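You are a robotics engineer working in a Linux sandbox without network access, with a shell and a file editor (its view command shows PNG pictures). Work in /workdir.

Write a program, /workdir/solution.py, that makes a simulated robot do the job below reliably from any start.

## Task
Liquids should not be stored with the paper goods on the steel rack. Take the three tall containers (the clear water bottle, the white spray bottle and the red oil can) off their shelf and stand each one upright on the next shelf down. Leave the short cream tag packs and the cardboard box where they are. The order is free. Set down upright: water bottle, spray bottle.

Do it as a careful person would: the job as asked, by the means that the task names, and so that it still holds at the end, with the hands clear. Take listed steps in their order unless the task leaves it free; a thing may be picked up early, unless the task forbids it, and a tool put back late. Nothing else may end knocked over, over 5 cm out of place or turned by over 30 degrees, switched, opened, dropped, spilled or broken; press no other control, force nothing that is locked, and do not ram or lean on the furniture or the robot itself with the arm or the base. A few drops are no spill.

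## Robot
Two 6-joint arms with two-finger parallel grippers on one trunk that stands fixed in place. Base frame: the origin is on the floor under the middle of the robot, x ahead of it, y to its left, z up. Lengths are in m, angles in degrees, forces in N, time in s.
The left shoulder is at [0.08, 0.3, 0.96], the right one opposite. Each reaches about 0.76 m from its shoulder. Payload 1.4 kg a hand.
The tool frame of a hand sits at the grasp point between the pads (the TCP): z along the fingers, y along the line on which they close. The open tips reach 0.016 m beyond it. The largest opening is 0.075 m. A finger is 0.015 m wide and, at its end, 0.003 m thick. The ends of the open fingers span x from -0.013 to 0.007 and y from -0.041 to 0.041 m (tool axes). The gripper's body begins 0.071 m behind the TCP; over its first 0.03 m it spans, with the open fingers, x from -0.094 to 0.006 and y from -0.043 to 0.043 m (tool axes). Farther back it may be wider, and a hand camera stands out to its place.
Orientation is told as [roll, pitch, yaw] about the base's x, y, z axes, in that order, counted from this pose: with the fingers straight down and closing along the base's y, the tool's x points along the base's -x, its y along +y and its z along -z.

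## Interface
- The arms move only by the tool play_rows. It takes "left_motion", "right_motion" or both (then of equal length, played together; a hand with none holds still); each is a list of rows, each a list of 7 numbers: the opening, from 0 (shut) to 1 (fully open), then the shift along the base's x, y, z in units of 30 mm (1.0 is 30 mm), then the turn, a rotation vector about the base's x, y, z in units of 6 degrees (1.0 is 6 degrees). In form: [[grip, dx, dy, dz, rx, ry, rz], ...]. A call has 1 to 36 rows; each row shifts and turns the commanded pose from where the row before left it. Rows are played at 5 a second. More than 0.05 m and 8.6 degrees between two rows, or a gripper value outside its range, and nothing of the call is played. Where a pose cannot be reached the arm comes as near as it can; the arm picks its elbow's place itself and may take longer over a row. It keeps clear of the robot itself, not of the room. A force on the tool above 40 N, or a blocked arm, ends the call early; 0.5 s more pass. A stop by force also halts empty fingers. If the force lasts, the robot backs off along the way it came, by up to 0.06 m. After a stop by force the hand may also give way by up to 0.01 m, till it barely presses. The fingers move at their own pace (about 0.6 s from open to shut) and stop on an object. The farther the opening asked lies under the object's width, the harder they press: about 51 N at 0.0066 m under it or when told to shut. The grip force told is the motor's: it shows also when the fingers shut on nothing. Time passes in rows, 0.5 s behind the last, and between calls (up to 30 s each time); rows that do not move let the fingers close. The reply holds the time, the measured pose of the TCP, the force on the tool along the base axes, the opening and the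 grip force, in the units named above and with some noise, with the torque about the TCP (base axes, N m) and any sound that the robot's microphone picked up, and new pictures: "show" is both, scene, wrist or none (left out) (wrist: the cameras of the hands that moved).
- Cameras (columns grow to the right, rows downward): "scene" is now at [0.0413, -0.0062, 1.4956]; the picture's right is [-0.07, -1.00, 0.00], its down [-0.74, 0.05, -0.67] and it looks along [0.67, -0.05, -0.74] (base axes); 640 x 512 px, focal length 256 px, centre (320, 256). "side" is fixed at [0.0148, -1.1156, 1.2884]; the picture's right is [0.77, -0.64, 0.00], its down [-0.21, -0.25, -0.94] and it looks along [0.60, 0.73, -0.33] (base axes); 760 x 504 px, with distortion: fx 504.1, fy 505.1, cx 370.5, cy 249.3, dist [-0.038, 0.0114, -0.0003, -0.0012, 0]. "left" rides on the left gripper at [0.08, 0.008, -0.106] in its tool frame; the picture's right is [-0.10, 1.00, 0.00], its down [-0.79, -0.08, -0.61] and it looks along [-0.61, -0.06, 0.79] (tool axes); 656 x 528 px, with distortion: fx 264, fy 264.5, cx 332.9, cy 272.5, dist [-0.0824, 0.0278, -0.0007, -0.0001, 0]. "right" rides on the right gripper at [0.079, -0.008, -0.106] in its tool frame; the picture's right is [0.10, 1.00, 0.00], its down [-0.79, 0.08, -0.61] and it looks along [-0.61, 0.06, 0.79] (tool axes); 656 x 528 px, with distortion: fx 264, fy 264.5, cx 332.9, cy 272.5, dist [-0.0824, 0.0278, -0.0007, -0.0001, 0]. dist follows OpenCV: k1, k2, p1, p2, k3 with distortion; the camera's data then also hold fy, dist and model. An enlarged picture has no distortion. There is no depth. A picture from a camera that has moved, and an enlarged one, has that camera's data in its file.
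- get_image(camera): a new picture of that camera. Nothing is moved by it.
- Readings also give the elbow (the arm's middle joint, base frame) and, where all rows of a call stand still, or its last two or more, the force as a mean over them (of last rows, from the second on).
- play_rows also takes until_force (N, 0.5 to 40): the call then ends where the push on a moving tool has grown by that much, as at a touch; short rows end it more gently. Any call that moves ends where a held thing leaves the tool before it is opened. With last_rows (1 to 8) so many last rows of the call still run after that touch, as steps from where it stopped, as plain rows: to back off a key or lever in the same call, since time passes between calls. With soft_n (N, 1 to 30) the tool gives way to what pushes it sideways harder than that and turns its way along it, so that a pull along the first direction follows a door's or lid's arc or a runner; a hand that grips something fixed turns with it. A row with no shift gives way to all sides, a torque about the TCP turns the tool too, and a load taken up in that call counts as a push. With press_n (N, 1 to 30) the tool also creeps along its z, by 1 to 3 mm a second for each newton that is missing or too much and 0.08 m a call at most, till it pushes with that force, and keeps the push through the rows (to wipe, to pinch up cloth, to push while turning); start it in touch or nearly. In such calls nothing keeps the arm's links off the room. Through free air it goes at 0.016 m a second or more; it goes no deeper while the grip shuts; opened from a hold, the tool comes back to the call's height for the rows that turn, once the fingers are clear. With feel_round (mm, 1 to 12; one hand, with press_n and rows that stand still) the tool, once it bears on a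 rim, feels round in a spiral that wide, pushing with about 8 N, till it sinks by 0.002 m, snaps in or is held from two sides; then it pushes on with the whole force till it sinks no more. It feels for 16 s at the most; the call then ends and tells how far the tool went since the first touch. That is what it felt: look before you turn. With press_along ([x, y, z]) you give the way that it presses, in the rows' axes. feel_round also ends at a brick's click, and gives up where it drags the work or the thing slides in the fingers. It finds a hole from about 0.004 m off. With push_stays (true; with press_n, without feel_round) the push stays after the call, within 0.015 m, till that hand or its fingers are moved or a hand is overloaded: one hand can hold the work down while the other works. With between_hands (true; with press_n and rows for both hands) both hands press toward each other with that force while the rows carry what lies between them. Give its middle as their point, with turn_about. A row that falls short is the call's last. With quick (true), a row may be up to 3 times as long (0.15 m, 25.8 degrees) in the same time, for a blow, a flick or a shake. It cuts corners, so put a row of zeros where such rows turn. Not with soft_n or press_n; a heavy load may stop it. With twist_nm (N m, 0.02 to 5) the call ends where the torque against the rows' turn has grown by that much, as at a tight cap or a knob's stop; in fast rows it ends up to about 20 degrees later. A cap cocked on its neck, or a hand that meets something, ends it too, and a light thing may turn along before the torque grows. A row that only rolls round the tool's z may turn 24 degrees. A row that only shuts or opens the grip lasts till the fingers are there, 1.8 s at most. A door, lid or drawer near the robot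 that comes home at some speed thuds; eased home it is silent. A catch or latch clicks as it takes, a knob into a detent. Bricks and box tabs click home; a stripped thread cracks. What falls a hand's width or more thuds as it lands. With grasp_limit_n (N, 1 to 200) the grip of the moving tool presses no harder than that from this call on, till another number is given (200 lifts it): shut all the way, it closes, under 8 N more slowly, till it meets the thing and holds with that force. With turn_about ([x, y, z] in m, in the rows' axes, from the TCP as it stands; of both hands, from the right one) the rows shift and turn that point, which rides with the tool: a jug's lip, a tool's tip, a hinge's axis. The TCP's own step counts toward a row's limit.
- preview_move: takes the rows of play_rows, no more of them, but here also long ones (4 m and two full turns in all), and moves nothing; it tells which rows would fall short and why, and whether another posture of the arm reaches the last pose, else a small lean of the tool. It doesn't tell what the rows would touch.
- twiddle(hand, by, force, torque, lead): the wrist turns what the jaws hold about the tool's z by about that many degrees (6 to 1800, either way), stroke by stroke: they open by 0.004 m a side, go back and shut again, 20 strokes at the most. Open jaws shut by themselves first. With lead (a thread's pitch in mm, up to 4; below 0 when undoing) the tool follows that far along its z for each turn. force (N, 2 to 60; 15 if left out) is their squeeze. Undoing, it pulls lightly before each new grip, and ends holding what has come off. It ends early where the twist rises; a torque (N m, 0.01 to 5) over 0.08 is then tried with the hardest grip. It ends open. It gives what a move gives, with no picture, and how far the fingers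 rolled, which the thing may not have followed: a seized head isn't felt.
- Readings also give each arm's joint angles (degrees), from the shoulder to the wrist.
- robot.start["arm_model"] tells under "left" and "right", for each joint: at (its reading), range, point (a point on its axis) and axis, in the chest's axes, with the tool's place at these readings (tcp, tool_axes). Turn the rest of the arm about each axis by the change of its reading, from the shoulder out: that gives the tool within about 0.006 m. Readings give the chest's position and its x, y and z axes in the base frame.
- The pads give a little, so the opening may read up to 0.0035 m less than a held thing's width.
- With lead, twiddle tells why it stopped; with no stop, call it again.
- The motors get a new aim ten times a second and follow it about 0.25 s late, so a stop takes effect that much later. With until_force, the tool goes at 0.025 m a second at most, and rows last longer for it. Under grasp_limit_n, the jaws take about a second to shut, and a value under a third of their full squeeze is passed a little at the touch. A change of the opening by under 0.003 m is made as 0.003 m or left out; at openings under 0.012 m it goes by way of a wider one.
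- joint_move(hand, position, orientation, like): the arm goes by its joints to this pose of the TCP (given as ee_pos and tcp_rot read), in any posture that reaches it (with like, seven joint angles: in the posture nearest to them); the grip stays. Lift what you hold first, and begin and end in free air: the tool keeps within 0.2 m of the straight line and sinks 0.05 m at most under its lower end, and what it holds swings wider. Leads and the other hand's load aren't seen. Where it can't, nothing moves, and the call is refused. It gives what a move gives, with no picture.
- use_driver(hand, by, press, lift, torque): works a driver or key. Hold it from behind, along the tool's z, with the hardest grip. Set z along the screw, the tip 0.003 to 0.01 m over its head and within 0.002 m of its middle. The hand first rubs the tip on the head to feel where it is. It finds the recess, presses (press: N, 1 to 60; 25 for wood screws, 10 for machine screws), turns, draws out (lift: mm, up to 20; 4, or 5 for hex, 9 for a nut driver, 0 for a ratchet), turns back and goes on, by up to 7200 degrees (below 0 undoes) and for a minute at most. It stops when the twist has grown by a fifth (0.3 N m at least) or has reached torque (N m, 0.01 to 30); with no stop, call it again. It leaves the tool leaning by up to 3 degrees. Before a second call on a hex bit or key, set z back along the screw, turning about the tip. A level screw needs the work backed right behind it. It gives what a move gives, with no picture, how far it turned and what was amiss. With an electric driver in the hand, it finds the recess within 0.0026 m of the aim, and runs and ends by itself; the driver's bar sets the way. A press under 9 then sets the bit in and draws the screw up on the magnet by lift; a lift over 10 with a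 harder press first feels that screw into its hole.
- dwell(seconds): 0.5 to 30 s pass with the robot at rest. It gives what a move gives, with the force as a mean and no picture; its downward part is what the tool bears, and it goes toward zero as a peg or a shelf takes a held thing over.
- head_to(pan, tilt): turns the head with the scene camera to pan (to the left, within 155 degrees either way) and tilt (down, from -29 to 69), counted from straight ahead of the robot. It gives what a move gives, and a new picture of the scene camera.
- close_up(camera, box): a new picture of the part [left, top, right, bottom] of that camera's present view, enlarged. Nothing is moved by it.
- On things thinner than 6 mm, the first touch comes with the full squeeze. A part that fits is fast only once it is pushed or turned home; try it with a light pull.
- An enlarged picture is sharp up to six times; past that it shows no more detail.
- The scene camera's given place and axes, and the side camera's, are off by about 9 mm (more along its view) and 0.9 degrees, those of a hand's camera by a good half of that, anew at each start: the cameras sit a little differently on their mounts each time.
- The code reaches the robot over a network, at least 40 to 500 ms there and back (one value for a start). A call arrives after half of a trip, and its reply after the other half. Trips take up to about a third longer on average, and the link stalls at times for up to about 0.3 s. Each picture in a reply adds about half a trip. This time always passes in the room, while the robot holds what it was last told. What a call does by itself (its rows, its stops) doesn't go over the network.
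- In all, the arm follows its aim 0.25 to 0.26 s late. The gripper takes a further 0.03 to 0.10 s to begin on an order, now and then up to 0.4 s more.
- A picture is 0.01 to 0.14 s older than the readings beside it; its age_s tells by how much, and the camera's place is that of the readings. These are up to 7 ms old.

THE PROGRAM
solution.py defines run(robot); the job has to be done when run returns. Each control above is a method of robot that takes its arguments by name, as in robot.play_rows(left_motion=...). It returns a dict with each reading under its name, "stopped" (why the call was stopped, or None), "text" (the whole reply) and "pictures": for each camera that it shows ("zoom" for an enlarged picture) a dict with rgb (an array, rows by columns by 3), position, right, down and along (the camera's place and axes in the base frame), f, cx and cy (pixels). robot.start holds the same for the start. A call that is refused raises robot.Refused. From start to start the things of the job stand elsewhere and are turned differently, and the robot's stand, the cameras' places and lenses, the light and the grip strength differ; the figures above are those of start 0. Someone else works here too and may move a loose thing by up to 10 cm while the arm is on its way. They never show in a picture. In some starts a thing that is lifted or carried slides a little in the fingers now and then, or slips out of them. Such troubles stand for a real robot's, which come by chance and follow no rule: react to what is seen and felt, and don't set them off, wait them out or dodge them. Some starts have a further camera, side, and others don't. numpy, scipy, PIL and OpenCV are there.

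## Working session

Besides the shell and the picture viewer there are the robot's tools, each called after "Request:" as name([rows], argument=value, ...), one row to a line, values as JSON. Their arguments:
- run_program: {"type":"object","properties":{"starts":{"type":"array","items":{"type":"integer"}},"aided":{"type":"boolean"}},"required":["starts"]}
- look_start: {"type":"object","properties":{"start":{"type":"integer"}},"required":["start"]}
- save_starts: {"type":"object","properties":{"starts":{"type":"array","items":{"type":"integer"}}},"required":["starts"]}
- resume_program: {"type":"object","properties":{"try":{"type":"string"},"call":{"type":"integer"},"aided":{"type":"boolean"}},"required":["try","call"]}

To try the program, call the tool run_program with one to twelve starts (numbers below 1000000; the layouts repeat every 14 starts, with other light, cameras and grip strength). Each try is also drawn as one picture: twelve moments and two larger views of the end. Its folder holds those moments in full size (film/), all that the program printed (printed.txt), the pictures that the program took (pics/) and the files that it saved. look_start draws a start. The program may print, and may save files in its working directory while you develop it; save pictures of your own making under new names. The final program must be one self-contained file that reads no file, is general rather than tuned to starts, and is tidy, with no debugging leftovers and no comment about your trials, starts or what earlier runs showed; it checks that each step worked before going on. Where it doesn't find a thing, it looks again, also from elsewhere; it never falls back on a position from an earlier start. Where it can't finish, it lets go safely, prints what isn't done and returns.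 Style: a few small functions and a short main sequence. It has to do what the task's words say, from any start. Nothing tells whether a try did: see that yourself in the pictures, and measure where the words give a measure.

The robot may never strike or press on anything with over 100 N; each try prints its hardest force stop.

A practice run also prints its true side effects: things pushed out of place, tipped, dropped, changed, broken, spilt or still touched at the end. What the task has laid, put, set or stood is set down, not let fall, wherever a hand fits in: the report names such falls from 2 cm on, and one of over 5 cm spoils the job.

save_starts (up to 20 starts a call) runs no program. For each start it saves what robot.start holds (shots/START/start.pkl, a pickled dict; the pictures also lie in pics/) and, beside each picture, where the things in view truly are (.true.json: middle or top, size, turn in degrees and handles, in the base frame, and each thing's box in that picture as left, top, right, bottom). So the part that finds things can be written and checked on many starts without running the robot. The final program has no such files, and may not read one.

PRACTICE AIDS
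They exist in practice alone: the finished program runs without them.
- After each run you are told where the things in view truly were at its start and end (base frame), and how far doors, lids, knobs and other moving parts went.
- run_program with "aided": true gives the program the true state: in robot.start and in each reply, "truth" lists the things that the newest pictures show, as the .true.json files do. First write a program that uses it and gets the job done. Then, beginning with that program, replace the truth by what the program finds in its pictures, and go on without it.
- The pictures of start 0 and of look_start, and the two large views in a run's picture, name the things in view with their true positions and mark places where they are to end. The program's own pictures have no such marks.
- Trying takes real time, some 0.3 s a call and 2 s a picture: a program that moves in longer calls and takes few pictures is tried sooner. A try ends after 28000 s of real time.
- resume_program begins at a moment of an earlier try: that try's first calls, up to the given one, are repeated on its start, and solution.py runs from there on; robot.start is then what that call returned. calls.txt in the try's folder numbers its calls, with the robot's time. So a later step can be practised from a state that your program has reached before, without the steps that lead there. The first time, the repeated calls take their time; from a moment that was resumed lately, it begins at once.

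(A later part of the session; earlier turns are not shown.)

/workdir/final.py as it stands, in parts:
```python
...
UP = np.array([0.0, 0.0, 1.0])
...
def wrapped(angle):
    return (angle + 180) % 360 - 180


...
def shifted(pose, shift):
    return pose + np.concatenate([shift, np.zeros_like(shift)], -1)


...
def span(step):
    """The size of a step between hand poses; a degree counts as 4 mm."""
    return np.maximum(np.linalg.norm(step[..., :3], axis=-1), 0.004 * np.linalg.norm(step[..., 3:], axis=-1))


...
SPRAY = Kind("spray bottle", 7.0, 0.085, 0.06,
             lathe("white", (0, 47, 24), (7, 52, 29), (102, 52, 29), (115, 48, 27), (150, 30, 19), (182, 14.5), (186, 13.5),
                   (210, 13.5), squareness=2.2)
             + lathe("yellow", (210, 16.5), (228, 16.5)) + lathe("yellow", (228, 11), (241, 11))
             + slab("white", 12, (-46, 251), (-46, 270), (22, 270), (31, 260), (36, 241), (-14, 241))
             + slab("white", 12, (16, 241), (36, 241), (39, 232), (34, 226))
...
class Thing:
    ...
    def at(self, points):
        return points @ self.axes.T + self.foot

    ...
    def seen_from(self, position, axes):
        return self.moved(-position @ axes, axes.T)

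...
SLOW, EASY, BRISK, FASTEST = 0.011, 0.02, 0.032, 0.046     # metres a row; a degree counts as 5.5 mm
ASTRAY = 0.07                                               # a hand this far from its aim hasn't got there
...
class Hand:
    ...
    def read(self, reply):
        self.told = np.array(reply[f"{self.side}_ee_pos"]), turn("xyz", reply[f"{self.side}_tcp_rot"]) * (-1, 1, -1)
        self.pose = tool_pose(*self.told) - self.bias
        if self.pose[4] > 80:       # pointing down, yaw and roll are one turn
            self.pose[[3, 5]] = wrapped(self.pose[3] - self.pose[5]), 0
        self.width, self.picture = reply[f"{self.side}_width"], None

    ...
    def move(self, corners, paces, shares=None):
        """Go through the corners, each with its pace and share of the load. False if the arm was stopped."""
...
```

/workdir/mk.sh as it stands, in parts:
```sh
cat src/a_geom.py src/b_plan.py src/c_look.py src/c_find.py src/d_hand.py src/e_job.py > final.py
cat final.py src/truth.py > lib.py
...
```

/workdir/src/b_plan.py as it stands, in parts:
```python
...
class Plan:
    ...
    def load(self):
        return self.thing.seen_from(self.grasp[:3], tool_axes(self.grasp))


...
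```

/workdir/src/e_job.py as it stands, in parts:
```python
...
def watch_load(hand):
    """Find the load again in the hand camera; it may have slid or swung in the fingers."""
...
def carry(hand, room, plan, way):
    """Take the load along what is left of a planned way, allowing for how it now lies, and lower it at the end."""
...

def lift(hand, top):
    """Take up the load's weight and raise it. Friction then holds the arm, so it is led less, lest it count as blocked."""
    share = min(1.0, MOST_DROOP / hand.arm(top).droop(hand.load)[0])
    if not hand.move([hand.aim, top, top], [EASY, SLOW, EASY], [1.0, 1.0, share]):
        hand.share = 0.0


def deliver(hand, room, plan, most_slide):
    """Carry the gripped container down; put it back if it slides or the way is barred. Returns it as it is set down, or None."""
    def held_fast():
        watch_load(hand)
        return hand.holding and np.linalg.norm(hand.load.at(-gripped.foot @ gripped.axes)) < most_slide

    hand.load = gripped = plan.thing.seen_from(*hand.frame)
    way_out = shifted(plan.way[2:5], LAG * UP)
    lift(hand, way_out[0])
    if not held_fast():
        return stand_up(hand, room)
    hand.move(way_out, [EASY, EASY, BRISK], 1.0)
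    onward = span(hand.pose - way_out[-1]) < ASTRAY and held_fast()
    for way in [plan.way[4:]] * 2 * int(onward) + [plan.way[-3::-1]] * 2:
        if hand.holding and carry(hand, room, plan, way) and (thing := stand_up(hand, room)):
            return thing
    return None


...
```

```bash
cd /workdir && sed -n 5,22p runs/037_start142/dev.txt | grep -v -E "still|zoom"| cut -c1-150; sed -n 5,24p runs/037_start101/dev.txt | grep -v -E "still|zoom"| cut -c1-150; for s in 127 123 143 157; do echo == $s; grep -E "PLAN|held_fast|!!|=>" runs/037_start$s/dev.txt | cut -c1-130 | head -30; done
```

```text
PLAN water bottle left (0, 0.102) [ 0.631  0.202  1.05  -0.774 18.     0.   ] cost 1.1 end [ 0.615  0.3   30.    18.   ] 8.4s
   15 realign  sc 0.70 d [ -1   2  19  -1   0  -0] lean 1 err [ -2   1  -3  -1   0   0] w74.9 T [ -3  -4  19] y0 t0
   18 realign  sc 0.68 d [  2   1  -2  -0  -1  -0] lean 1 err [ -1   1   0   0   0   0] w74.9 T [  2  -4  -2] y0 t0
   21 realign  sc 0.69 d [ -1  -1  -1  -0  -1  -0] lean 1 err [  0  -0   2   0  -0  -0] w74.9 T [ -1  -5  -1] y0 t0
  close_in True [  1   1   3   0  -0  -0] bias [  1   2  15  -1  -0  -1]
  replan 1.1 [ 0.615  0.301 30.    17.843]
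   26 held_fast sc 0.36 d [ 10  -1 -16  -0   7   0] lean 2 err [ 12  -2  25  -0  -5  -1] w36.3 T [  5  -8  47] y0 t1
   26 held_fast sc 0.70 d [  6  -1 -52   0   2  -2] lean 4 err [ 12  -2  25  -0  -5  -1] w36.3 T [ 11  -8   1] y0 t1
   26 stand_up sc 0.68 d [  0  -0   0  -0   0   0] lean 3 err [ 12  -2  25  -0  -5  -1] w36.3 T [ 10  -8   1] y0 t1
   29 stand_up sc 0.66 d [  1   0  -1  -0   1   0] lean 2 err [  0   0   4  -0  -1   0] w36.3 T [  7  -7  -2] y0 t0
   36 let_go   sc 0.72 d [ -5   1  -0   0   2   1] lean 1 err [  3  -0   2  -0  -0   0] w74.9 T [ -2  -5  -1] y0 t0
   39 let_go   sc 0.73 d [ -0  -0   3  -0  -2  -1] lean 1 err [  4  -1  -8  -0   1   0] w74.9 T [  2  -6   2] y0 t0
   42 let_go   sc 0.70 d [  2   2   2  -0   0   1] lean 1 err [  1  -1   7  -0  -1  -0] w74.9 T [  4  -5   4] y0 t0
  => None
PLAN water bottle left (0, 0.102) [ 0.603  0.161  1.05   0.123 18.     0.   ] cost 1.1 end [  0.627   0.24  -30.     18.   ] 7.5s
   15 realign  sc 0.74 d [-16  -6  29  -2  -2  -1] lean 3 err [ -3   2  -3  -0   0  -0] w75.0 T [ -3  -6  29] y0 t0
   18 realign  sc 0.75 d [  1   2  -1  -0  -1  -2] lean 1 err [ -1  -1   1   0  -0   0] w75.0 T [ 13   4  -1] y0 t0
   21 realign  sc 0.74 d [  0  -2  -1   0  -1  -2] lean 1 err [ -0  -0  -0  -0  -0  -0] w75.0 T [ 12   2  -1] y0 t0
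  close_in True [ -1   2   1  -0  -0  -0] bias [-14  -4  24  -3  -2  -2]
  replan 1.0 [ 0.625  0.271 45.    17.94 ]
   26 held_fast sc 0.46 d [ -1   0  -7   1  -0   0] lean 5 err [ 10  -1  21  -0  -5  -1] w42.4 T [ 16   3  53] y0 t1
   26 held_fast sc 0.69 d [  8  -1 -47   1   2  -5] lean 3 err [ 10  -1  21  -0  -5  -1] w42.4 T [ 20   2   2] y0 t1
   26 stand_up sc 0.70 d [  0   0   0  -0  -0   1] lean 3 err [ 10  -1  21  -0  -5  -1] w42.4 T [ 20   2   2] y0 t1
   29 stand_up sc 0.73 d [ -1  -0  -2   0   1   0] lean 2 err [  2   0   5  -0  -1   0] w40.7 T [ 19   3  -0] y0 t0
   36 let_go   sc 0.72 d [ -4   0  -2   0   1   3] lean 0 err [  1  -0   1  -0  -0   0] w74.7 T [ 10   5  -0] y0 t0
   39 let_go   sc 0.74 d [ -1   0   3  -0  -1  -4] lean 1 err [  6   1  -3  -0   0   0] w74.7 T [ 12   4   3] y0 t0
   42 let_go   sc 0.74 d [  1   3   1  -0   1   0] lean 0 err [ -1  -1   2  -0  -0   0] w74.7 T [ 10   6   4] y0 t0
  => None
== 127
PLAN water bottle left (0, 0.102) [ 0.574  0.161  1.05   0.813 18.     0.   ] cost 1.0 end [ 0.654  0.3   30.    18.   ] 7.4s
   26 held_fast sc 0.67 d [  5  -2   1   1  -3   0] lean 3 err [  9  -1 -10  -0   0   1] w58.8 T [ 14  15   2] y0 t2
   29 held_fast sc 0.63 d [  0  -1  -0  -0  -0   0] lean 1 err [  8  -0  -1   0  -0   0] w58.8 T [ 13   3   3] y0 t3
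  => [0.627 0.288 0.524]
PLAN oil can left (-0.078, 0.183) [  0.583  -0.021   1.131 -53.13    2.     90.   ] cost 1.6 end [  0.613  -0.103 -60.      2.   ]
   !! 65 MOVED oil can [0.592, -0.082, 1.041] [0.595, -0.091, 1.041] -77.0 -77.0 tilt 6
   69 held_fast sc 0.71 d [ -2   0   6  -2  -8  -1] lean 6 err [  4  -6 -28   0   3  -1] w8.4 T [ 10   1  10] y1 t5
   72 held_fast sc 0.74 d [ -3   2   1  -1  -1  -1] lean 8 err [  2  -6 -17   0   3  -0] w8.4 T [  8  -3  11] y0 t5
  => [ 0.636 -0.166  0.524]
PLAN spray bottle left (-0.004, 0.186) [  0.71    0.119   1.134  12.371 -10.      0.   ] cost 5.0 end [ 0.669  0.093 15.    -4.   
  107 held_fast sc 0.74 d [ -0  -1   1  -0  -1  -4] lean 3 err [  6   0 -33  -0   4   3] w30.2 T [ -5  15   6] y-0 t5
  110 held_fast sc 0.69 d [ -3  -2  -4   0  -0  -3] lean 3 err [  2   3 -13   0   2  -0] w30.2 T [  4   4   2] y-3 t2
  => [0.66  0.116 0.524]
PLAN None 0.0s
== 123
PLAN oil can right (-0.078, 0.183) [  0.561  -0.267   1.131   6.503   2.    -90.   ] cost 3.6 end [  0.636  -0.112 -15.      8.   
   !! 25 MOVED oil can [0.625, -0.253, 1.041] [0.629, -0.252, 1.041] 13.0 13.0 tilt 2
   29 held_fast sc 0.79 d [ -1   0   4   1  -3   1] lean 1 err [  4   1 -19   0   2   0] w8.2 T [-11  -1   4] y0 t0
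   32 held_fast sc 0.79 d [  3   1  -2  -0   0   0] lean 2 err [  3  -0  -6  -0   1   1] w8.2 T [-18  10   3] y-0 t1
  => [ 0.657 -0.184  0.524]
PLAN spray bottle right (-0.004, 0.188) [  0.621  -0.12    1.136 -16.891  -6.      0.   ] cost 3.2 end [0.59 0.03 0.   0.  ] 8.6s
   69 held_fast sc 0.71 d [  0   0   0   0   1   0] lean 4 err [  7  -1 -29   0   3  -2] w30.0 T [-29  -2   4] y-1 t4
   72 held_fast sc 0.62 d [  0   1  -9   0   1  -0] lean 3 err [  7  -0 -18  -0   3   2] w29.2 T [-32  -8   1] y1 t3
  => [0.586 0.091 0.524]
PLAN water bottle left (0, 0.116) [ 0.695  0.052  1.064 -2.372 12.     0.   ] cost 2.8 end [ 0.574  0.3   45.    12.   ] 3.7s
  => None
PLAN water bottle left (0, 0.116) [ 0.695  0.052  1.064 -1.301  7.     0.   ] cost 9.0 end [ 0.706  0.303 15.    13.   ] 3.7s
  117 held_fast sc 0.67 d [  4   1   2  -1  -2  -2] lean 2 err [  4  -0  -6  -0   1   1] w57.8 T [ -4  -5   4] y0 t1
  120 held_fast sc 0.64 d [  0  -0   0  -0  -0   0] lean 6 err [  4   1  -4   0   1   0] w57.8 T [  2 -10   1] y0 t3
  => [0.648 0.338 0.524]
PLAN None 0.0s
== 143
PLAN water bottle left (0, 0.102) [ 0.604  0.15   1.05   2.351 18.     0.   ] cost 1.1 end [ 0.628  0.3   45.    18.   ] 8.3s
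   26 held_fast sc 0.71 d [  3  -0   1   0  -3  -1] lean 3 err [  7  -1  -9   0  -0   0] w57.7 T [ 19  -9   4] y0 t0
   29 held_fast sc 0.64 d [  1  -1  -0  -0  -0  -0] lean 4 err [  6   1  -1   1  -0  -0] w57.7 T [ 19 -19   1] y0 t4
  => [0.632 0.258 0.524]
PLAN oil can right (-0.078, 0.183) [ 0.594 -0.131  1.131 -6.091  2.    90.   ] cost 2.7 end [  0.611  -0.114 -30.      8.   ] 7.2s
   !! 62 MOVED oil can [0.633, -0.131, 1.041] [0.642, -0.132, 1.041] -11.0 -11.0 tilt 4
   !! 64 stopped in row 9 (right hand): the arm was blocked; the commanded pose is n
   66 held_fast sc 0.77 d [  5  -2   4   0  -5  -1] lean 2 err [  0   0   0   0   0   0] w9.2 T [ 17 -12   2] y-1 t3
   69 held_fast sc 0.78 d [ -5   2   2  -0  -2  -1] lean 12 err [  4   1  18  -1  -3   2] w9.2 T [ 16  19   8] y-0 t13
  => [ 0.678 -0.097  0.524]
PLAN spray bottle right (0, 0.188) [  0.706   0.023   1.136  29.879 -10.      0.   ] cost 4.6 end [ 0.677  0.095 15.    -4.   ] 7.
   !! 102 stopped in row 13 (right hand): the arm was blocked; the commanded pose is 
  104 held_fast sc 0.81 d [  0  -1  -0  -0  -1  -2] lean 4 err [  0   0   0   0   0   0] w30.2 T [  2 -13   2] y-2 t5
   !! 105 stopped in row 21 (right hand): the arm was blocked; the commanded pose is 
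  => None
PLAN spray bottle right (0, 0.188) [ 0.705  0.023  1.136 30.954 -6.     0.   ] cost 6.2 end [ 0.647  0.125 15.     0.   ] 5.9s
   !! 143 stopped in row 13 (right hand): the arm was blocked; the commanded pose is 
  145 held_fast sc 0.78 d [  1  -1   0  -0  -0  -1] lean 5 err [  0   0   0   0   0   0] w31.4 T [  1 -14   3] y1 t5
   !! 146 stopped in row 22 (right hand): the arm was blocked; the commanded pose is 
  => None
PLAN spray bottle left (0, 0.188) [ 0.702  0.019  1.136 -3.184 -6.     0.   ] cost 6.9 end [ 0.675  0.13  30.     0.   ] 6.5s
   !! 181 stopped in row 12 (left hand): the arm was blocked; the commanded pose is n
  183 held_fast sc 0.81 d [  1  -1   0   0  -0  -0] lean 5 err [  0   0   0   0   0   0] w32.2 T [ -3  -6   2] y1 t6
   !! 184 stopped in row 25 (left hand): the arm was blocked; the commanded pose is n
  186 held_fast sc 0.70 d [ -1  -2  -0   0   0  -1] lean 8 err [  0   0   0   0   0   0] w32.2 T [ -2  -7   1] y-1 t14
  => [0.744 0.196 0.524]
PLAN None 0.0s
== 157
PLAN water bottle left (0, 0.102) [ 0.606  0.164  1.05   2.427 18.     0.   ] cost 1.1 end [ 0.629  0.3   45.    18.   ] 8.4s
   26 held_fast sc 0.65 d [  4   0   2  -0  -3   0] lean 3 err [  8  -2  -8  -0  -0   0] w57.8 T [ 22   4   5] y0 t1
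   29 held_fast sc 0.64 d [ -0  -1   0  -0  -1   1] lean 4 err [  8  -2   3   0  -1  -0] w57.8 T [ 23  -4   2] y0 t3
  => [0.633 0.262 0.524]
PLAN oil can left (-0.078, 0.183) [  0.595  -0.12    1.131  -4.671   2.    -90.   ] cost 2.6 end [ 0.612 -0.112  0.     2.   ] 6.8
  !! HAS MOVED oil can
  => None
PLAN oil can right (-0.078, 0.183) [ 0.595 -0.119  1.131 -4.998  2.    90.   ] cost 2.6 end [  0.643  -0.114 -30.      8.   ] 5.8s
   !! 74 MOVED oil can [0.633, -0.131, 1.041] [0.637, -0.132, 1.041] -11.0 -11.0 tilt 3
   !! 76 stopped in row 9 (right hand): the arm was blocked; the commanded pose is n
   78 held_fast sc 0.77 d [  3  -2   3   0  -4  -1] lean 2 err [  0   0   0   0   0   0] w8.6 T [ 18   0   2] y-0 t3
   81 held_fast sc 0.78 d [ -2   1   0  -0  -1  -0] lean 9 err [  4   1  14  -1  -2   1] w8.6 T [ 21  22   7] y1 t10
  => [ 0.683 -0.094  0.524]
PLAN spray bottle right (0, 0.188) [ 0.707  0.036  1.136 31.615 -6.     0.   ] cost 2.7 end [0.619 0.09  0.    0.   ] 6.4s
   !! 120 stopped in row 13 (right hand): the arm was blocked; the commanded pose is 
  122 held_fast sc 0.78 d [  1   0   0  -1  -1  -1] lean 5 err [  0   0   0   0   0   0] w30.4 T [  2  -0   2] y2 t6
   !! 123 stopped in row 23 (right hand): the arm was blocked; the commanded pose is 
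  => None
PLAN spray bottle right (0, 0.188) [ 0.698  0.032  1.136 31.981 -6.     0.   ] cost 4.1 end [0.619 0.09  0.    0.   ] 6.7s
   !! 161 stopped in row 13 (right hand): the arm was blocked; the commanded pose is 
  163 held_fast sc 0.77 d [  5  -0 -10  -1   4  -4] lean 7 err [  0   0   0   0   0   0] w29.3 T [ -2  -6   2] y0 t8
   !! 164 stopped in row 21 (right hand): the arm was blocked; the commanded pose is 
  166 held_fast sc 0.58 d [  1   0  -2   1   3   1] lean 17 err [  0   0   0   0   0   0] w29.0 T [-11 -28   4] y-0 t19
  166 held_fast sc 0.58 d [  3  -1   8   1   3   1] lean 17 err [  0   0   0   0   0   0] w29.0 T [-11 -28   4] y-1 t19
  => None
PLAN spray bottle right (0, 0.188) [ 0.695  0.034  1.136 31.742 -6.     0.   ] cost 5.7 end [0.619 0.09  0.    0.   ] 6.0s
   !! 202 stopped in row 13 (right hand): the arm was blocked; the commanded pose is 
  204 held_fast sc 0.77 d [  2   0   1  -0  -1  -0] lean 4 err [  0   0   0   0   0   0] w32.0 T [  3   1   2] y1 t5
   !! 205 stopped in row 23 (right hand): the arm was blocked; the commanded pose is 
  => None
```

```bash
cd /workdir && cp src_028/b_plan.py src/b_plan.py && python - <<'E'
def sub(f,a,b):
    s=open(f).read(); assert s.count(a)==1,(f,a,s.count(a)); open(f,'w').write(s.replace(a,b))
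s=open('src/e_job.py').read()
i,j=s.index('def lift(hand'),s.index('        if hand.holding and carry(')
s=s[:i]+'''def deliver(hand, room, plan, most_slide):
    """Carry the gripped container down; put it back if it has slid or the way is barred. Returns it as it is set down, or None."""
    hand.load = gripped = plan.thing.seen_from(*hand.frame)
    way_out = shifted(plan.way[1:5], LAG * UP)
    hand.move(way_out, [EASY, SLOW, EASY, BRISK], 1.0)
    watch_load(hand)
    slide = np.linalg.norm(hand.load.at(-gripped.foot @ gripped.axes))
    onward = span(hand.pose - way_out[-1]) < ASTRAY and slide < most_slide
    for way in [plan.way[4:]] * 2 * int(onward) + [plan.way[-3::-1]] * 2:
'''+s[j:]
open('src/e_job.py','w').write(s)
E
sh mk.sh
cat > force.py <<'E'
# force.py LO HI LAG: dev variant that moves only the spray bottle, with |offset| between LO and HI
import sys
lo,hi,lag=sys.argv[1:4]
open('solution.py','w').write(open('final.py').read()+f'''
LAG={lag}
_grasps=grasps
def grasps(room,thing,failed):
    for p in _grasps(room,thing,failed):
        if thing.kind is SPRAY and len(failed)<2 and {lo}<=abs(wrapped(p.grasp[3]-thing.yaw-180))<={hi}: yield p
'''+open('src/spy.py').read())
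E
python force.py 28 40 0.0
```

```text
(no output)
```

Request:
run_program(starts=[142], aided=true)

```text
start 142: the program ran to its end; ended at 91 s after 47 calls; force stops 0; side effects: none; picture: runs/039_start142/film.png
truly, at the start (base frame, m): water bottle middle [0.632, 0.206, 1.054], turned -140.0 degrees; fourth rack shelf top [0.715, -0.15, 0.524], turned -90.0 degrees; spray bottle middle [0.589, 0.057, 1.083], turned -128.0 degrees; oil can middle [0.657, -0.07, 1.041], turned -178.0 degrees; small tag pack middle [0.58, 0.317, 0.966], turned -3.0 degrees; small tag pack middle [0.58, 0.402, 0.966], turned -4.0 degrees; extra large tag pack middle [0.58, -0.193, 0.966], turned 3.0 degrees; lid middle [0.632, 0.206, 1.158], turned -140.0 degrees
truly, at the end (base frame, m): water bottle middle [0.632, 0.206, 1.054], turned -140.0 degrees; fourth rack shelf top [0.715, -0.15, 0.524], turned -90.0 degrees; spray bottle middle [0.633, 0.013, 0.659], turned -166.0 degrees; oil can middle [0.657, -0.07, 1.041], turned -178.0 degrees; small tag pack middle [0.58, 0.317, 0.966], turned -3.0 degrees; small tag pack middle [0.58, 0.402, 0.966], turned -4.0 degrees; extra large tag pack middle [0.58, -0.193, 0.966], turned 3.0 degrees; lid middle [0.632, 0.206, 1.158], turned -140.0 degrees; packing carton middle [0.677, -0.532, 1.008], turned -90.0 degrees
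truly, parts that move: spray bottle trigger turns from 0 (shut) to 20 (open) degrees: -0 at the start, -0 to -0 on the way, -0 at the end
water bottle: NOT DONE, is not seen standing on the lower shelf
spray bottle: stands on the lower shelf
oil can: NOT DONE, is not seen standing on the lower shelf
```

```bash
cd /workdir && d=$(ls -d runs/* | tail -1); grep -v -E "still|zoom|look" $d/dev.txt | cut -c1-150
```

```text
rack 0.72 [ 0.48  -0.153  0.009]
PLAN spray bottle right (0, 0.188) [ 0.579  0.049  1.136 17.951 -6.     0.   ] cost 2.6 end [0.604 0.09  0.    0.   ] 7.7s
   15 realign  sc 0.84 d [ 12   2 -15   4   5   1] lean 7 err [ -0  -4  -2  -0   0  -0] w53.8 T [-18   8 -14] y2 t0
   18 realign  sc 0.82 d [  4  -4  -2   2   1  -0] lean 2 err [ -1   6   4   0  -1  -1] w53.8 T [ -7  -2  -2] y1 t0
   21 realign  sc 0.76 d [  3  -1  -1   0  -0  -0] lean 0 err [ -1   0   0   0  -0   0] w53.8 T [ -5  -4  -1] y0 t0
  close_in True [ -4   0   1   0  -0   0] bias [ 18   2 -10   0   4   4]
  replan 1.5 [  0.612   0.002 -15.     -6.162]
   26 deliver  sc 0.63 d [ -1   0  -1   0  -1  -1] lean 3 err [  6   2 -14  -0   2   3] w30.0 T [-21  -6   3] y-0 t2
   26 carry    sc 0.63 d [ -0  -0  -0   0   0  -0] lean 3 err [  6   2 -14  -0   2   3] w30.0 T [-21  -6   2] y-0 t2
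   29 stand_up sc 0.77 d [  5  -1  -4  -0   1  -5] lean 1 err [  7   4  12   0  -1   2] w29.3 T [ -5  -0   1] y2 t2
   36 let_go   sc 0.76 d [ -6   3  -2  -2  -1  -1] lean 1 err [  1   0  -4   0   0   0] w54.2 T [ -7  -5   1] y-1 t0
   39 let_go   sc 0.83 d [ -6   3   2   0   0   1] lean 1 err [  1  -3  -8   0   1  -1] w54.2 T [-12   0   3] y0 t0
   42 let_go   sc 0.83 d [ -1  -1   4   0   2   1] lean 2 err [  1   0   3  -0  -1   0] w54.2 T [-20   2   7] y1 t0
  => [0.61  0.014 0.524]
PLAN None 0.3s
```

```bash
cd /workdir && ls && cat mk.sh && wc -l src/*.py && cat src/a_geom.py
```

```text
__pycache__
bench.pkl
bench.py
blk.py
blk2.py
blk3.py
cal.py
cal2.py
data.py
final.py
force.py
h1.py
h2.py
ik.py
kin0.py
lg.py
lib.py
m1.py
m2.py
mk.sh
mont.py
o1.txt
o2.txt
ov.py
pics
rect.py
rect2.py
replay.py
rp2.py
runs
shots
sol_keep.py
solution.py
src
src_025
src_028
start0
summ.py
t1.py
t10.py
t11.py
t2.py
t3.py
t4.py
t5.py
t6.py
t7.py
t8.py
t9.py
v
v1.py
v2.py
v3.py
v4.py
vf.py
vz.py
w1.py
w2.py
w2b.py
w3.py
w4.py
w5.py
w6.py
w7.py
w8.py
w9.py
cat src/a_geom.py src/b_plan.py src/c_look.py src/c_find.py src/d_hand.py src/e_job.py > final.py
cat final.py src/truth.py > lib.py
cat final.py src/spy.py > solution.py
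  252 src/a_geom.py
   74 src/aided.py
  253 src/b_plan.py
   46 src/base0.py
   96 src/c_find.py
  159 src/c_look.py
  148 src/d_hand.py
   25 src/e1.py
   18 src/e2.py
   18 src/e3.py
   36 src/e4.py
   20 src/e4h.py
    7 src/e5.py
   58 src/e6.py
  223 src/e_job.py
   80 src/spy.py
   14 src/truth.py
 1527 total
"""Move the water bottle, the spray bottle and the oil can one shelf down, upright.

The head camera finds the rack and the containers by fitting their shapes to colour edges. A planner picks
the hand, the grasp and a clear way; the hand camera guides the fingers and watches what they hold.

Lengths are in metres and angles in degrees; the shapes are written in millimetres. A hand pose is
(x, y, z, yaw, pitch, roll): with all angles zero the fingers point ahead and the camera hangs below them.
"""
from dataclasses import dataclass, field, replace
from itertools import product

import cv2
import numpy as np
from scipy import ndimage
from scipy.spatial import ConvexHull
from scipy.spatial.transform import Rotation

UPPER, LOWER, ROOF = 0.948, 0.524, 1.372        # tops of the rack's shelves
BEAM, RACK_WIDTH, RACK_DEPTH = 0.042, 1.13, 0.45
FULL_OPEN = 0.075
SIDE = {"left": 1, "right": -1}
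UP = np.array([0.0, 0.0, 1.0])
LEVEL = np.array([[0.0, 0, 1], [0, 1, 0], [-1, 0, 0]])


# ---------------------------------------------------------------- geometry

def turn(axes, angles):
    return Rotation.from_euler(axes, angles, degrees=True).as_matrix()


def wrapped(angle):
    return (angle + 180) % 360 - 180


def heading(yaw):
    return np.array([np.cos(np.radians(yaw)), np.sin(np.radians(yaw)), 0.0])


def tool_axes(pose):
    return turn("ZYX", pose[..., 3:]) @ LEVEL


def tool_pose(position, axes):
    return np.r_[position, Rotation.from_matrix(axes @ LEVEL.T).as_euler("ZYX", degrees=True)]


def shifted(pose, shift):
    return pose + np.concatenate([shift, np.zeros_like(shift)], -1)


def backed(pose, distance):
    """The pose drawn back along the fingers."""
    return shifted(pose, -distance * tool_axes(pose)[..., 2])


def span(step):
    """The size of a step between hand poses; a degree counts as 4 mm."""
    return np.maximum(np.linalg.norm(step[..., :3], axis=-1), 0.004 * np.linalg.norm(step[..., 3:], axis=-1))


def resample(corners, gap):
    legs = [np.linspace(a, b, int(span(b - a) / gap) + 2)[1:] for a, b in zip(corners, corners[1:])]
    return np.vstack([corners[0], *legs])


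# ---------------------------------------------------------------- shapes: lists of (colour, corners of a convex piece)

def lathe(colour, *rings, squareness=2.0):
    """Slabs between rings (z, radius) or (z, half length, half width)."""
    angle = np.linspace(0, 2 * np.pi, 32, endpoint=False)
    unit = np.c_[np.cos(angle), np.sin(angle)]
    unit /= np.linalg.norm(unit, squareness, axis=1, keepdims=True)
    loops = [np.c_[unit * (ring[1], ring[-1]), np.full(32, ring[0])] / 1000 for ring in rings]
    return [(colour, np.vstack(pair)) for pair in zip(loops, loops[1:])]


def strip(colour, *knots):
    """A bent bar in the x-z plane through knots (x, z, half thickness, half width)."""
    knots = np.array(knots, float)
    along = np.gradient(knots[:, :2], axis=0)
    across = along[:, ::-1] * (-1, 1) / np.linalg.norm(along, axis=1, keepdims=True)
    section = ((1, 0.45), (0.45, 1), (-0.45, 1), (-1, 0.45), (-1, -0.45), (-0.45, -1), (0.45, -1), (1, -0.45))
    loops = [np.array([(x + a * t * n[0], b * w, z + a * t * n[1]) for a, b in section]) / 1000
             for (x, z, t, w), n in zip(knots, across)]
    return [(colour, np.vstack(pair)) for pair in zip(loops, loops[1:])]


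def slab(colour, half_width, *outline):
    """A convex outline in the x-z plane with a thickness."""
    return [(colour, np.array([(x, y, z) for x, z in outline for y in (-half_width, half_width)]) / 1000)]


def skin(pieces, gap):
    """Points about `gap` apart on the faces of the pieces."""
    points = []
    for _, corners in pieces:
        for face in corners[ConvexHull(corners).simplices]:
            n = int(2 * np.ptp(face, axis=0).max() / gap) + 1
            i, j = np.triu_indices(n + 1)
            points.append(np.c_[i, j - i, n - j] @ face / n)
    points = np.vstack(points)
    points = points[np.argsort(-np.linalg.norm(points - points.mean(0), axis=1))]
    return points[np.unique(np.round(points / gap), axis=0, return_index=True)[1]]


def fingers(opening):
    """Both fingers in the tool's axes, through sections (z, far edge, inner face, outer face)."""
    sections = [np.array([(x, y, z) for x in (7, far) for y in faces]) / 1000 + (0, opening / 2, 0) for z, far, *faces in (
        (16, -4, 0.5, 1.2), (8, -6, -0.8, 3.3), (-6, -16, -1, 5.4), (-21, -30, -0.2, 10.5), (-37, -47, 1.7, 17.8),
        (-53, -63, 0, 24), (-66, -74, 0, 24))]
    return [("black", np.vstack(pair) * (1, side, 1)) for side in (1, -1) for pair in zip(sections, sections[1:])]


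PALM = slab("black", 45, (7, -62), (-52, -62), (-94, -54), (-94, -94), (7, -94))
PALM_IN_VIEW = slab("black", 90, (7, -62), (7, -140), (-20, -140), (-20, -73))
RACK = [piece for top in (100, 1000 * LOWER, 1000 * UPPER, 1000 * ROOF)
        for piece in slab("wood", 564, (0, top), (450, top)) + slab("steel", 565, (0, top), (0, top - 41))]
RACK += [("steel", np.array([(0, side * y, z) for y in (0.565, 0.603) for z in (0, 1.5)])) for side in (1, -1)]


class Field:
    """The distance to the nearest of some points and boxes, kept on a grid."""

    def __init__(self, low, high, cell, points, boxes=()):
        self.low, self.cell = np.array(low), cell
        self.size = ((high - self.low) / cell).astype(int) + 1
        free = np.ones(self.size, bool)
        for corners in boxes:
            free[tuple(slice(a, b + 1) for a, b in self.cells(np.array(corners)).T)] = False
        free[tuple(self.cells(points).T)] = False
        self.distance = (cell * ndimage.distance_transform_edt(free)).astype(np.float32)

    def cells(self, points):
        return np.clip(((points - self.low) / self.cell + 0.5).astype(int), 0, self.size - 1)

    def __call__(self, points):
        cells = self.cells(points)
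        return self.distance[cells[..., 0], cells[..., 1], cells[..., 2]]


@dataclass(frozen=True)
class Grip:
    """A way to hold a container at which the tall fingers and the palm miss its other parts."""
    point: tuple        # (x, z) of the grasp point on the container
    widths: tuple       # least and greatest opening that means it is held there
    facing: float       # heading of the fingers against the container's x axis ...
    leeway: float       # ... and how far it may differ
    pitches: tuple
    cost: float = 0.0
    opening: float = FULL_OPEN
    rolls: tuple = (0,)
    slack: float = 0.004    # how far the fingers may be off in height

    @property
    def place(self):
        return np.array([self.point[0], 0, self.point[1]])


class Shape:
    """Something that is only looked at."""

    def __init__(self, pieces):
        self.pieces, self.balance = pieces, np.zeros(3)


class Kind:
    """A container: its weight (N) and the height of its balance point, its shape, and how it can be held.

    `lane` is the y near which it is best put, to leave room for the others.
    """

    def __init__(self, name, weight, balance, lane, pieces, grips):
        self.name, self.weight, self.balance, self.lane = name, weight, balance * UP, lane
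        self.pieces, self.grips = pieces, grips
        self.points, dense = skin(pieces, 0.025), skin(pieces, 0.004)
        self.field = Field(dense.min(0) - 0.11, dense.max(0) + 0.11, 0.005, dense)
        self.tipping = np.degrees(np.arctan2(dense[dense[:, 2] < 0.002, 1].max(), balance))     # the lean at which it falls


WATER = Kind("water bottle", 4.5, 0.085, 0.31,
             lathe("clear", (0, 30), (4, 31), (57, 31)) + lathe("green", (57, 32), (61, 32))
             + lathe("white", (61, 32), (105, 32)) + lathe("green", (105, 32), (107, 32))
             + lathe("clear", (107, 31), (133, 32), (186, 13), (195, 13)) + lathe("yellow", (195, 16), (213, 16)),
             [Grip((0, 0.102), (0.055, 0.069), 0, 180, (18, 14), slack=0.008),
              Grip((0, 0.116), (0.055, 0.069), 0, 180, (18, 12, 7), 0.5, slack=0.008)])
SPRAY = Kind("spray bottle", 7.0, 0.085, 0.06,
             lathe("white", (0, 47, 24), (7, 52, 29), (102, 52, 29), (115, 48, 27), (150, 30, 19), (182, 14.5), (186, 13.5),
                   (210, 13.5), squareness=2.2)
             + lathe("yellow", (210, 16.5), (228, 16.5)) + lathe("yellow", (228, 11), (241, 11))
             + slab("white", 12, (-46, 251), (-46, 270), (22, 270), (31, 260), (36, 241), (-14, 241))
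             + slab("white", 12, (16, 241), (36, 241), (39, 232), (34, 226))
             + slab("yellow", 8, (-58, 251), (-58, 267), (-46, 267), (-46, 251))
             + strip("yellow", (-37, 247, 4.5, 6.5), (-44, 220, 4, 6.5), (-42, 202, 3, 6.5)),
             [Grip((0, 0.188), (0.021, 0.04), 180, 93, (-6, -10, -15), opening=0.054),
              Grip((-0.004, 0.188), (0.021, 0.04), 0, 8, (-6, -10), 0.3, opening=0.064),
              Grip((-0.004, 0.186), (0.021, 0.04), 0, 17, (-10, -13), 2.0, opening=0.07),
              Grip((-0.01, 0.082), (0.05, 0.066), 0, 10, (14, 12, 17), 1.0, slack=0.008),
              Grip((0.01, 0.085), (0.05, 0.066), 180, 10, (14, 12, 17), 1.0, slack=0.008)])
OIL = Kind("oil can", 3.0, 0.045, -0.2,
           lathe("red", (0, 39), (66, 39), (71, 37.5), (96, 17)) + lathe("brass", (96, 19), (109, 19), (112, 8), (128, 8))
           + strip("brass", (0, 128, 4.5, 4.5), (-10, 148, 4.3, 4.3), (-25, 165, 4, 4), (-50, 178, 3.5, 3.5),
                   (-80, 183, 3, 3), (-118, 182, 2.2, 2.2))
           + strip("steel", (9, 125, 1, 6), (30, 129, 1, 7), (45, 126, 1, 7), (61, 117, 1, 7))
           + strip("red", (20, 104, 1.3, 8), (52, 100, 1.3, 8), (62, 93, 1.3, 8), (64, 85, 1.3, 8), (64, 35, 1.3, 8),
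                   (60, 25, 1.3, 8), (39, 13, 1.3, 8)),
           [Grip((0.003, 0.105), (0.031, 0.046), 180, 12, (28, 24, 20)),
            Grip((-0.078, 0.183), (0.002, 0.016), 0, 50, (2,), 0.3, rolls=(90, -90)),
            Grip((-0.07, 0.181), (0.002, 0.016), 75, 25, (2, 10), 2.0, rolls=(95, -85)),
            Grip((-0.07, 0.181), (0.002, 0.016), -75, 25, (2, 10), 2.0, rolls=(85, -95))])
KINDS = (WATER, SPRAY, OIL)


@dataclass(frozen=True, eq=False)
class Thing:
    """A container at a place: `foot` is the middle of its base, `axes` its turn."""
    kind: Shape
    foot: np.ndarray
    axes: np.ndarray = field(default_factory=lambda: np.eye(3))

    def at(self, points):
        return points @ self.axes.T + self.foot

    def distance(self, points):
        return self.kind.field((points - self.foot) @ self.axes)

    def moved(self, shift, axes=np.eye(3)):
        return Thing(self.kind, axes @ self.foot + shift, axes @ self.axes)

    def turned(self, yaw):
        """The thing standing upright on its spot with that yaw."""
        return Thing(self.kind, self.foot, turn("z", yaw))

    def seen_from(self, position, axes):
        return self.moved(-position @ axes, axes.T)

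    @property
    def is_up(self):
        """Whether it is nearer to the upper shelf than to the lower one."""
        return self.foot[2] > (UPPER + LOWER) / 2

    @property
    def lean(self):
        return np.degrees(np.arccos(np.clip(self.axes[2, 2], -1, 1)))

    @property
    def yaw(self):
        return np.degrees(np.arctan2(self.axes[1, 0], self.axes[0, 0]))

    @property
    def centre(self):
        return self.at(self.kind.balance)
```

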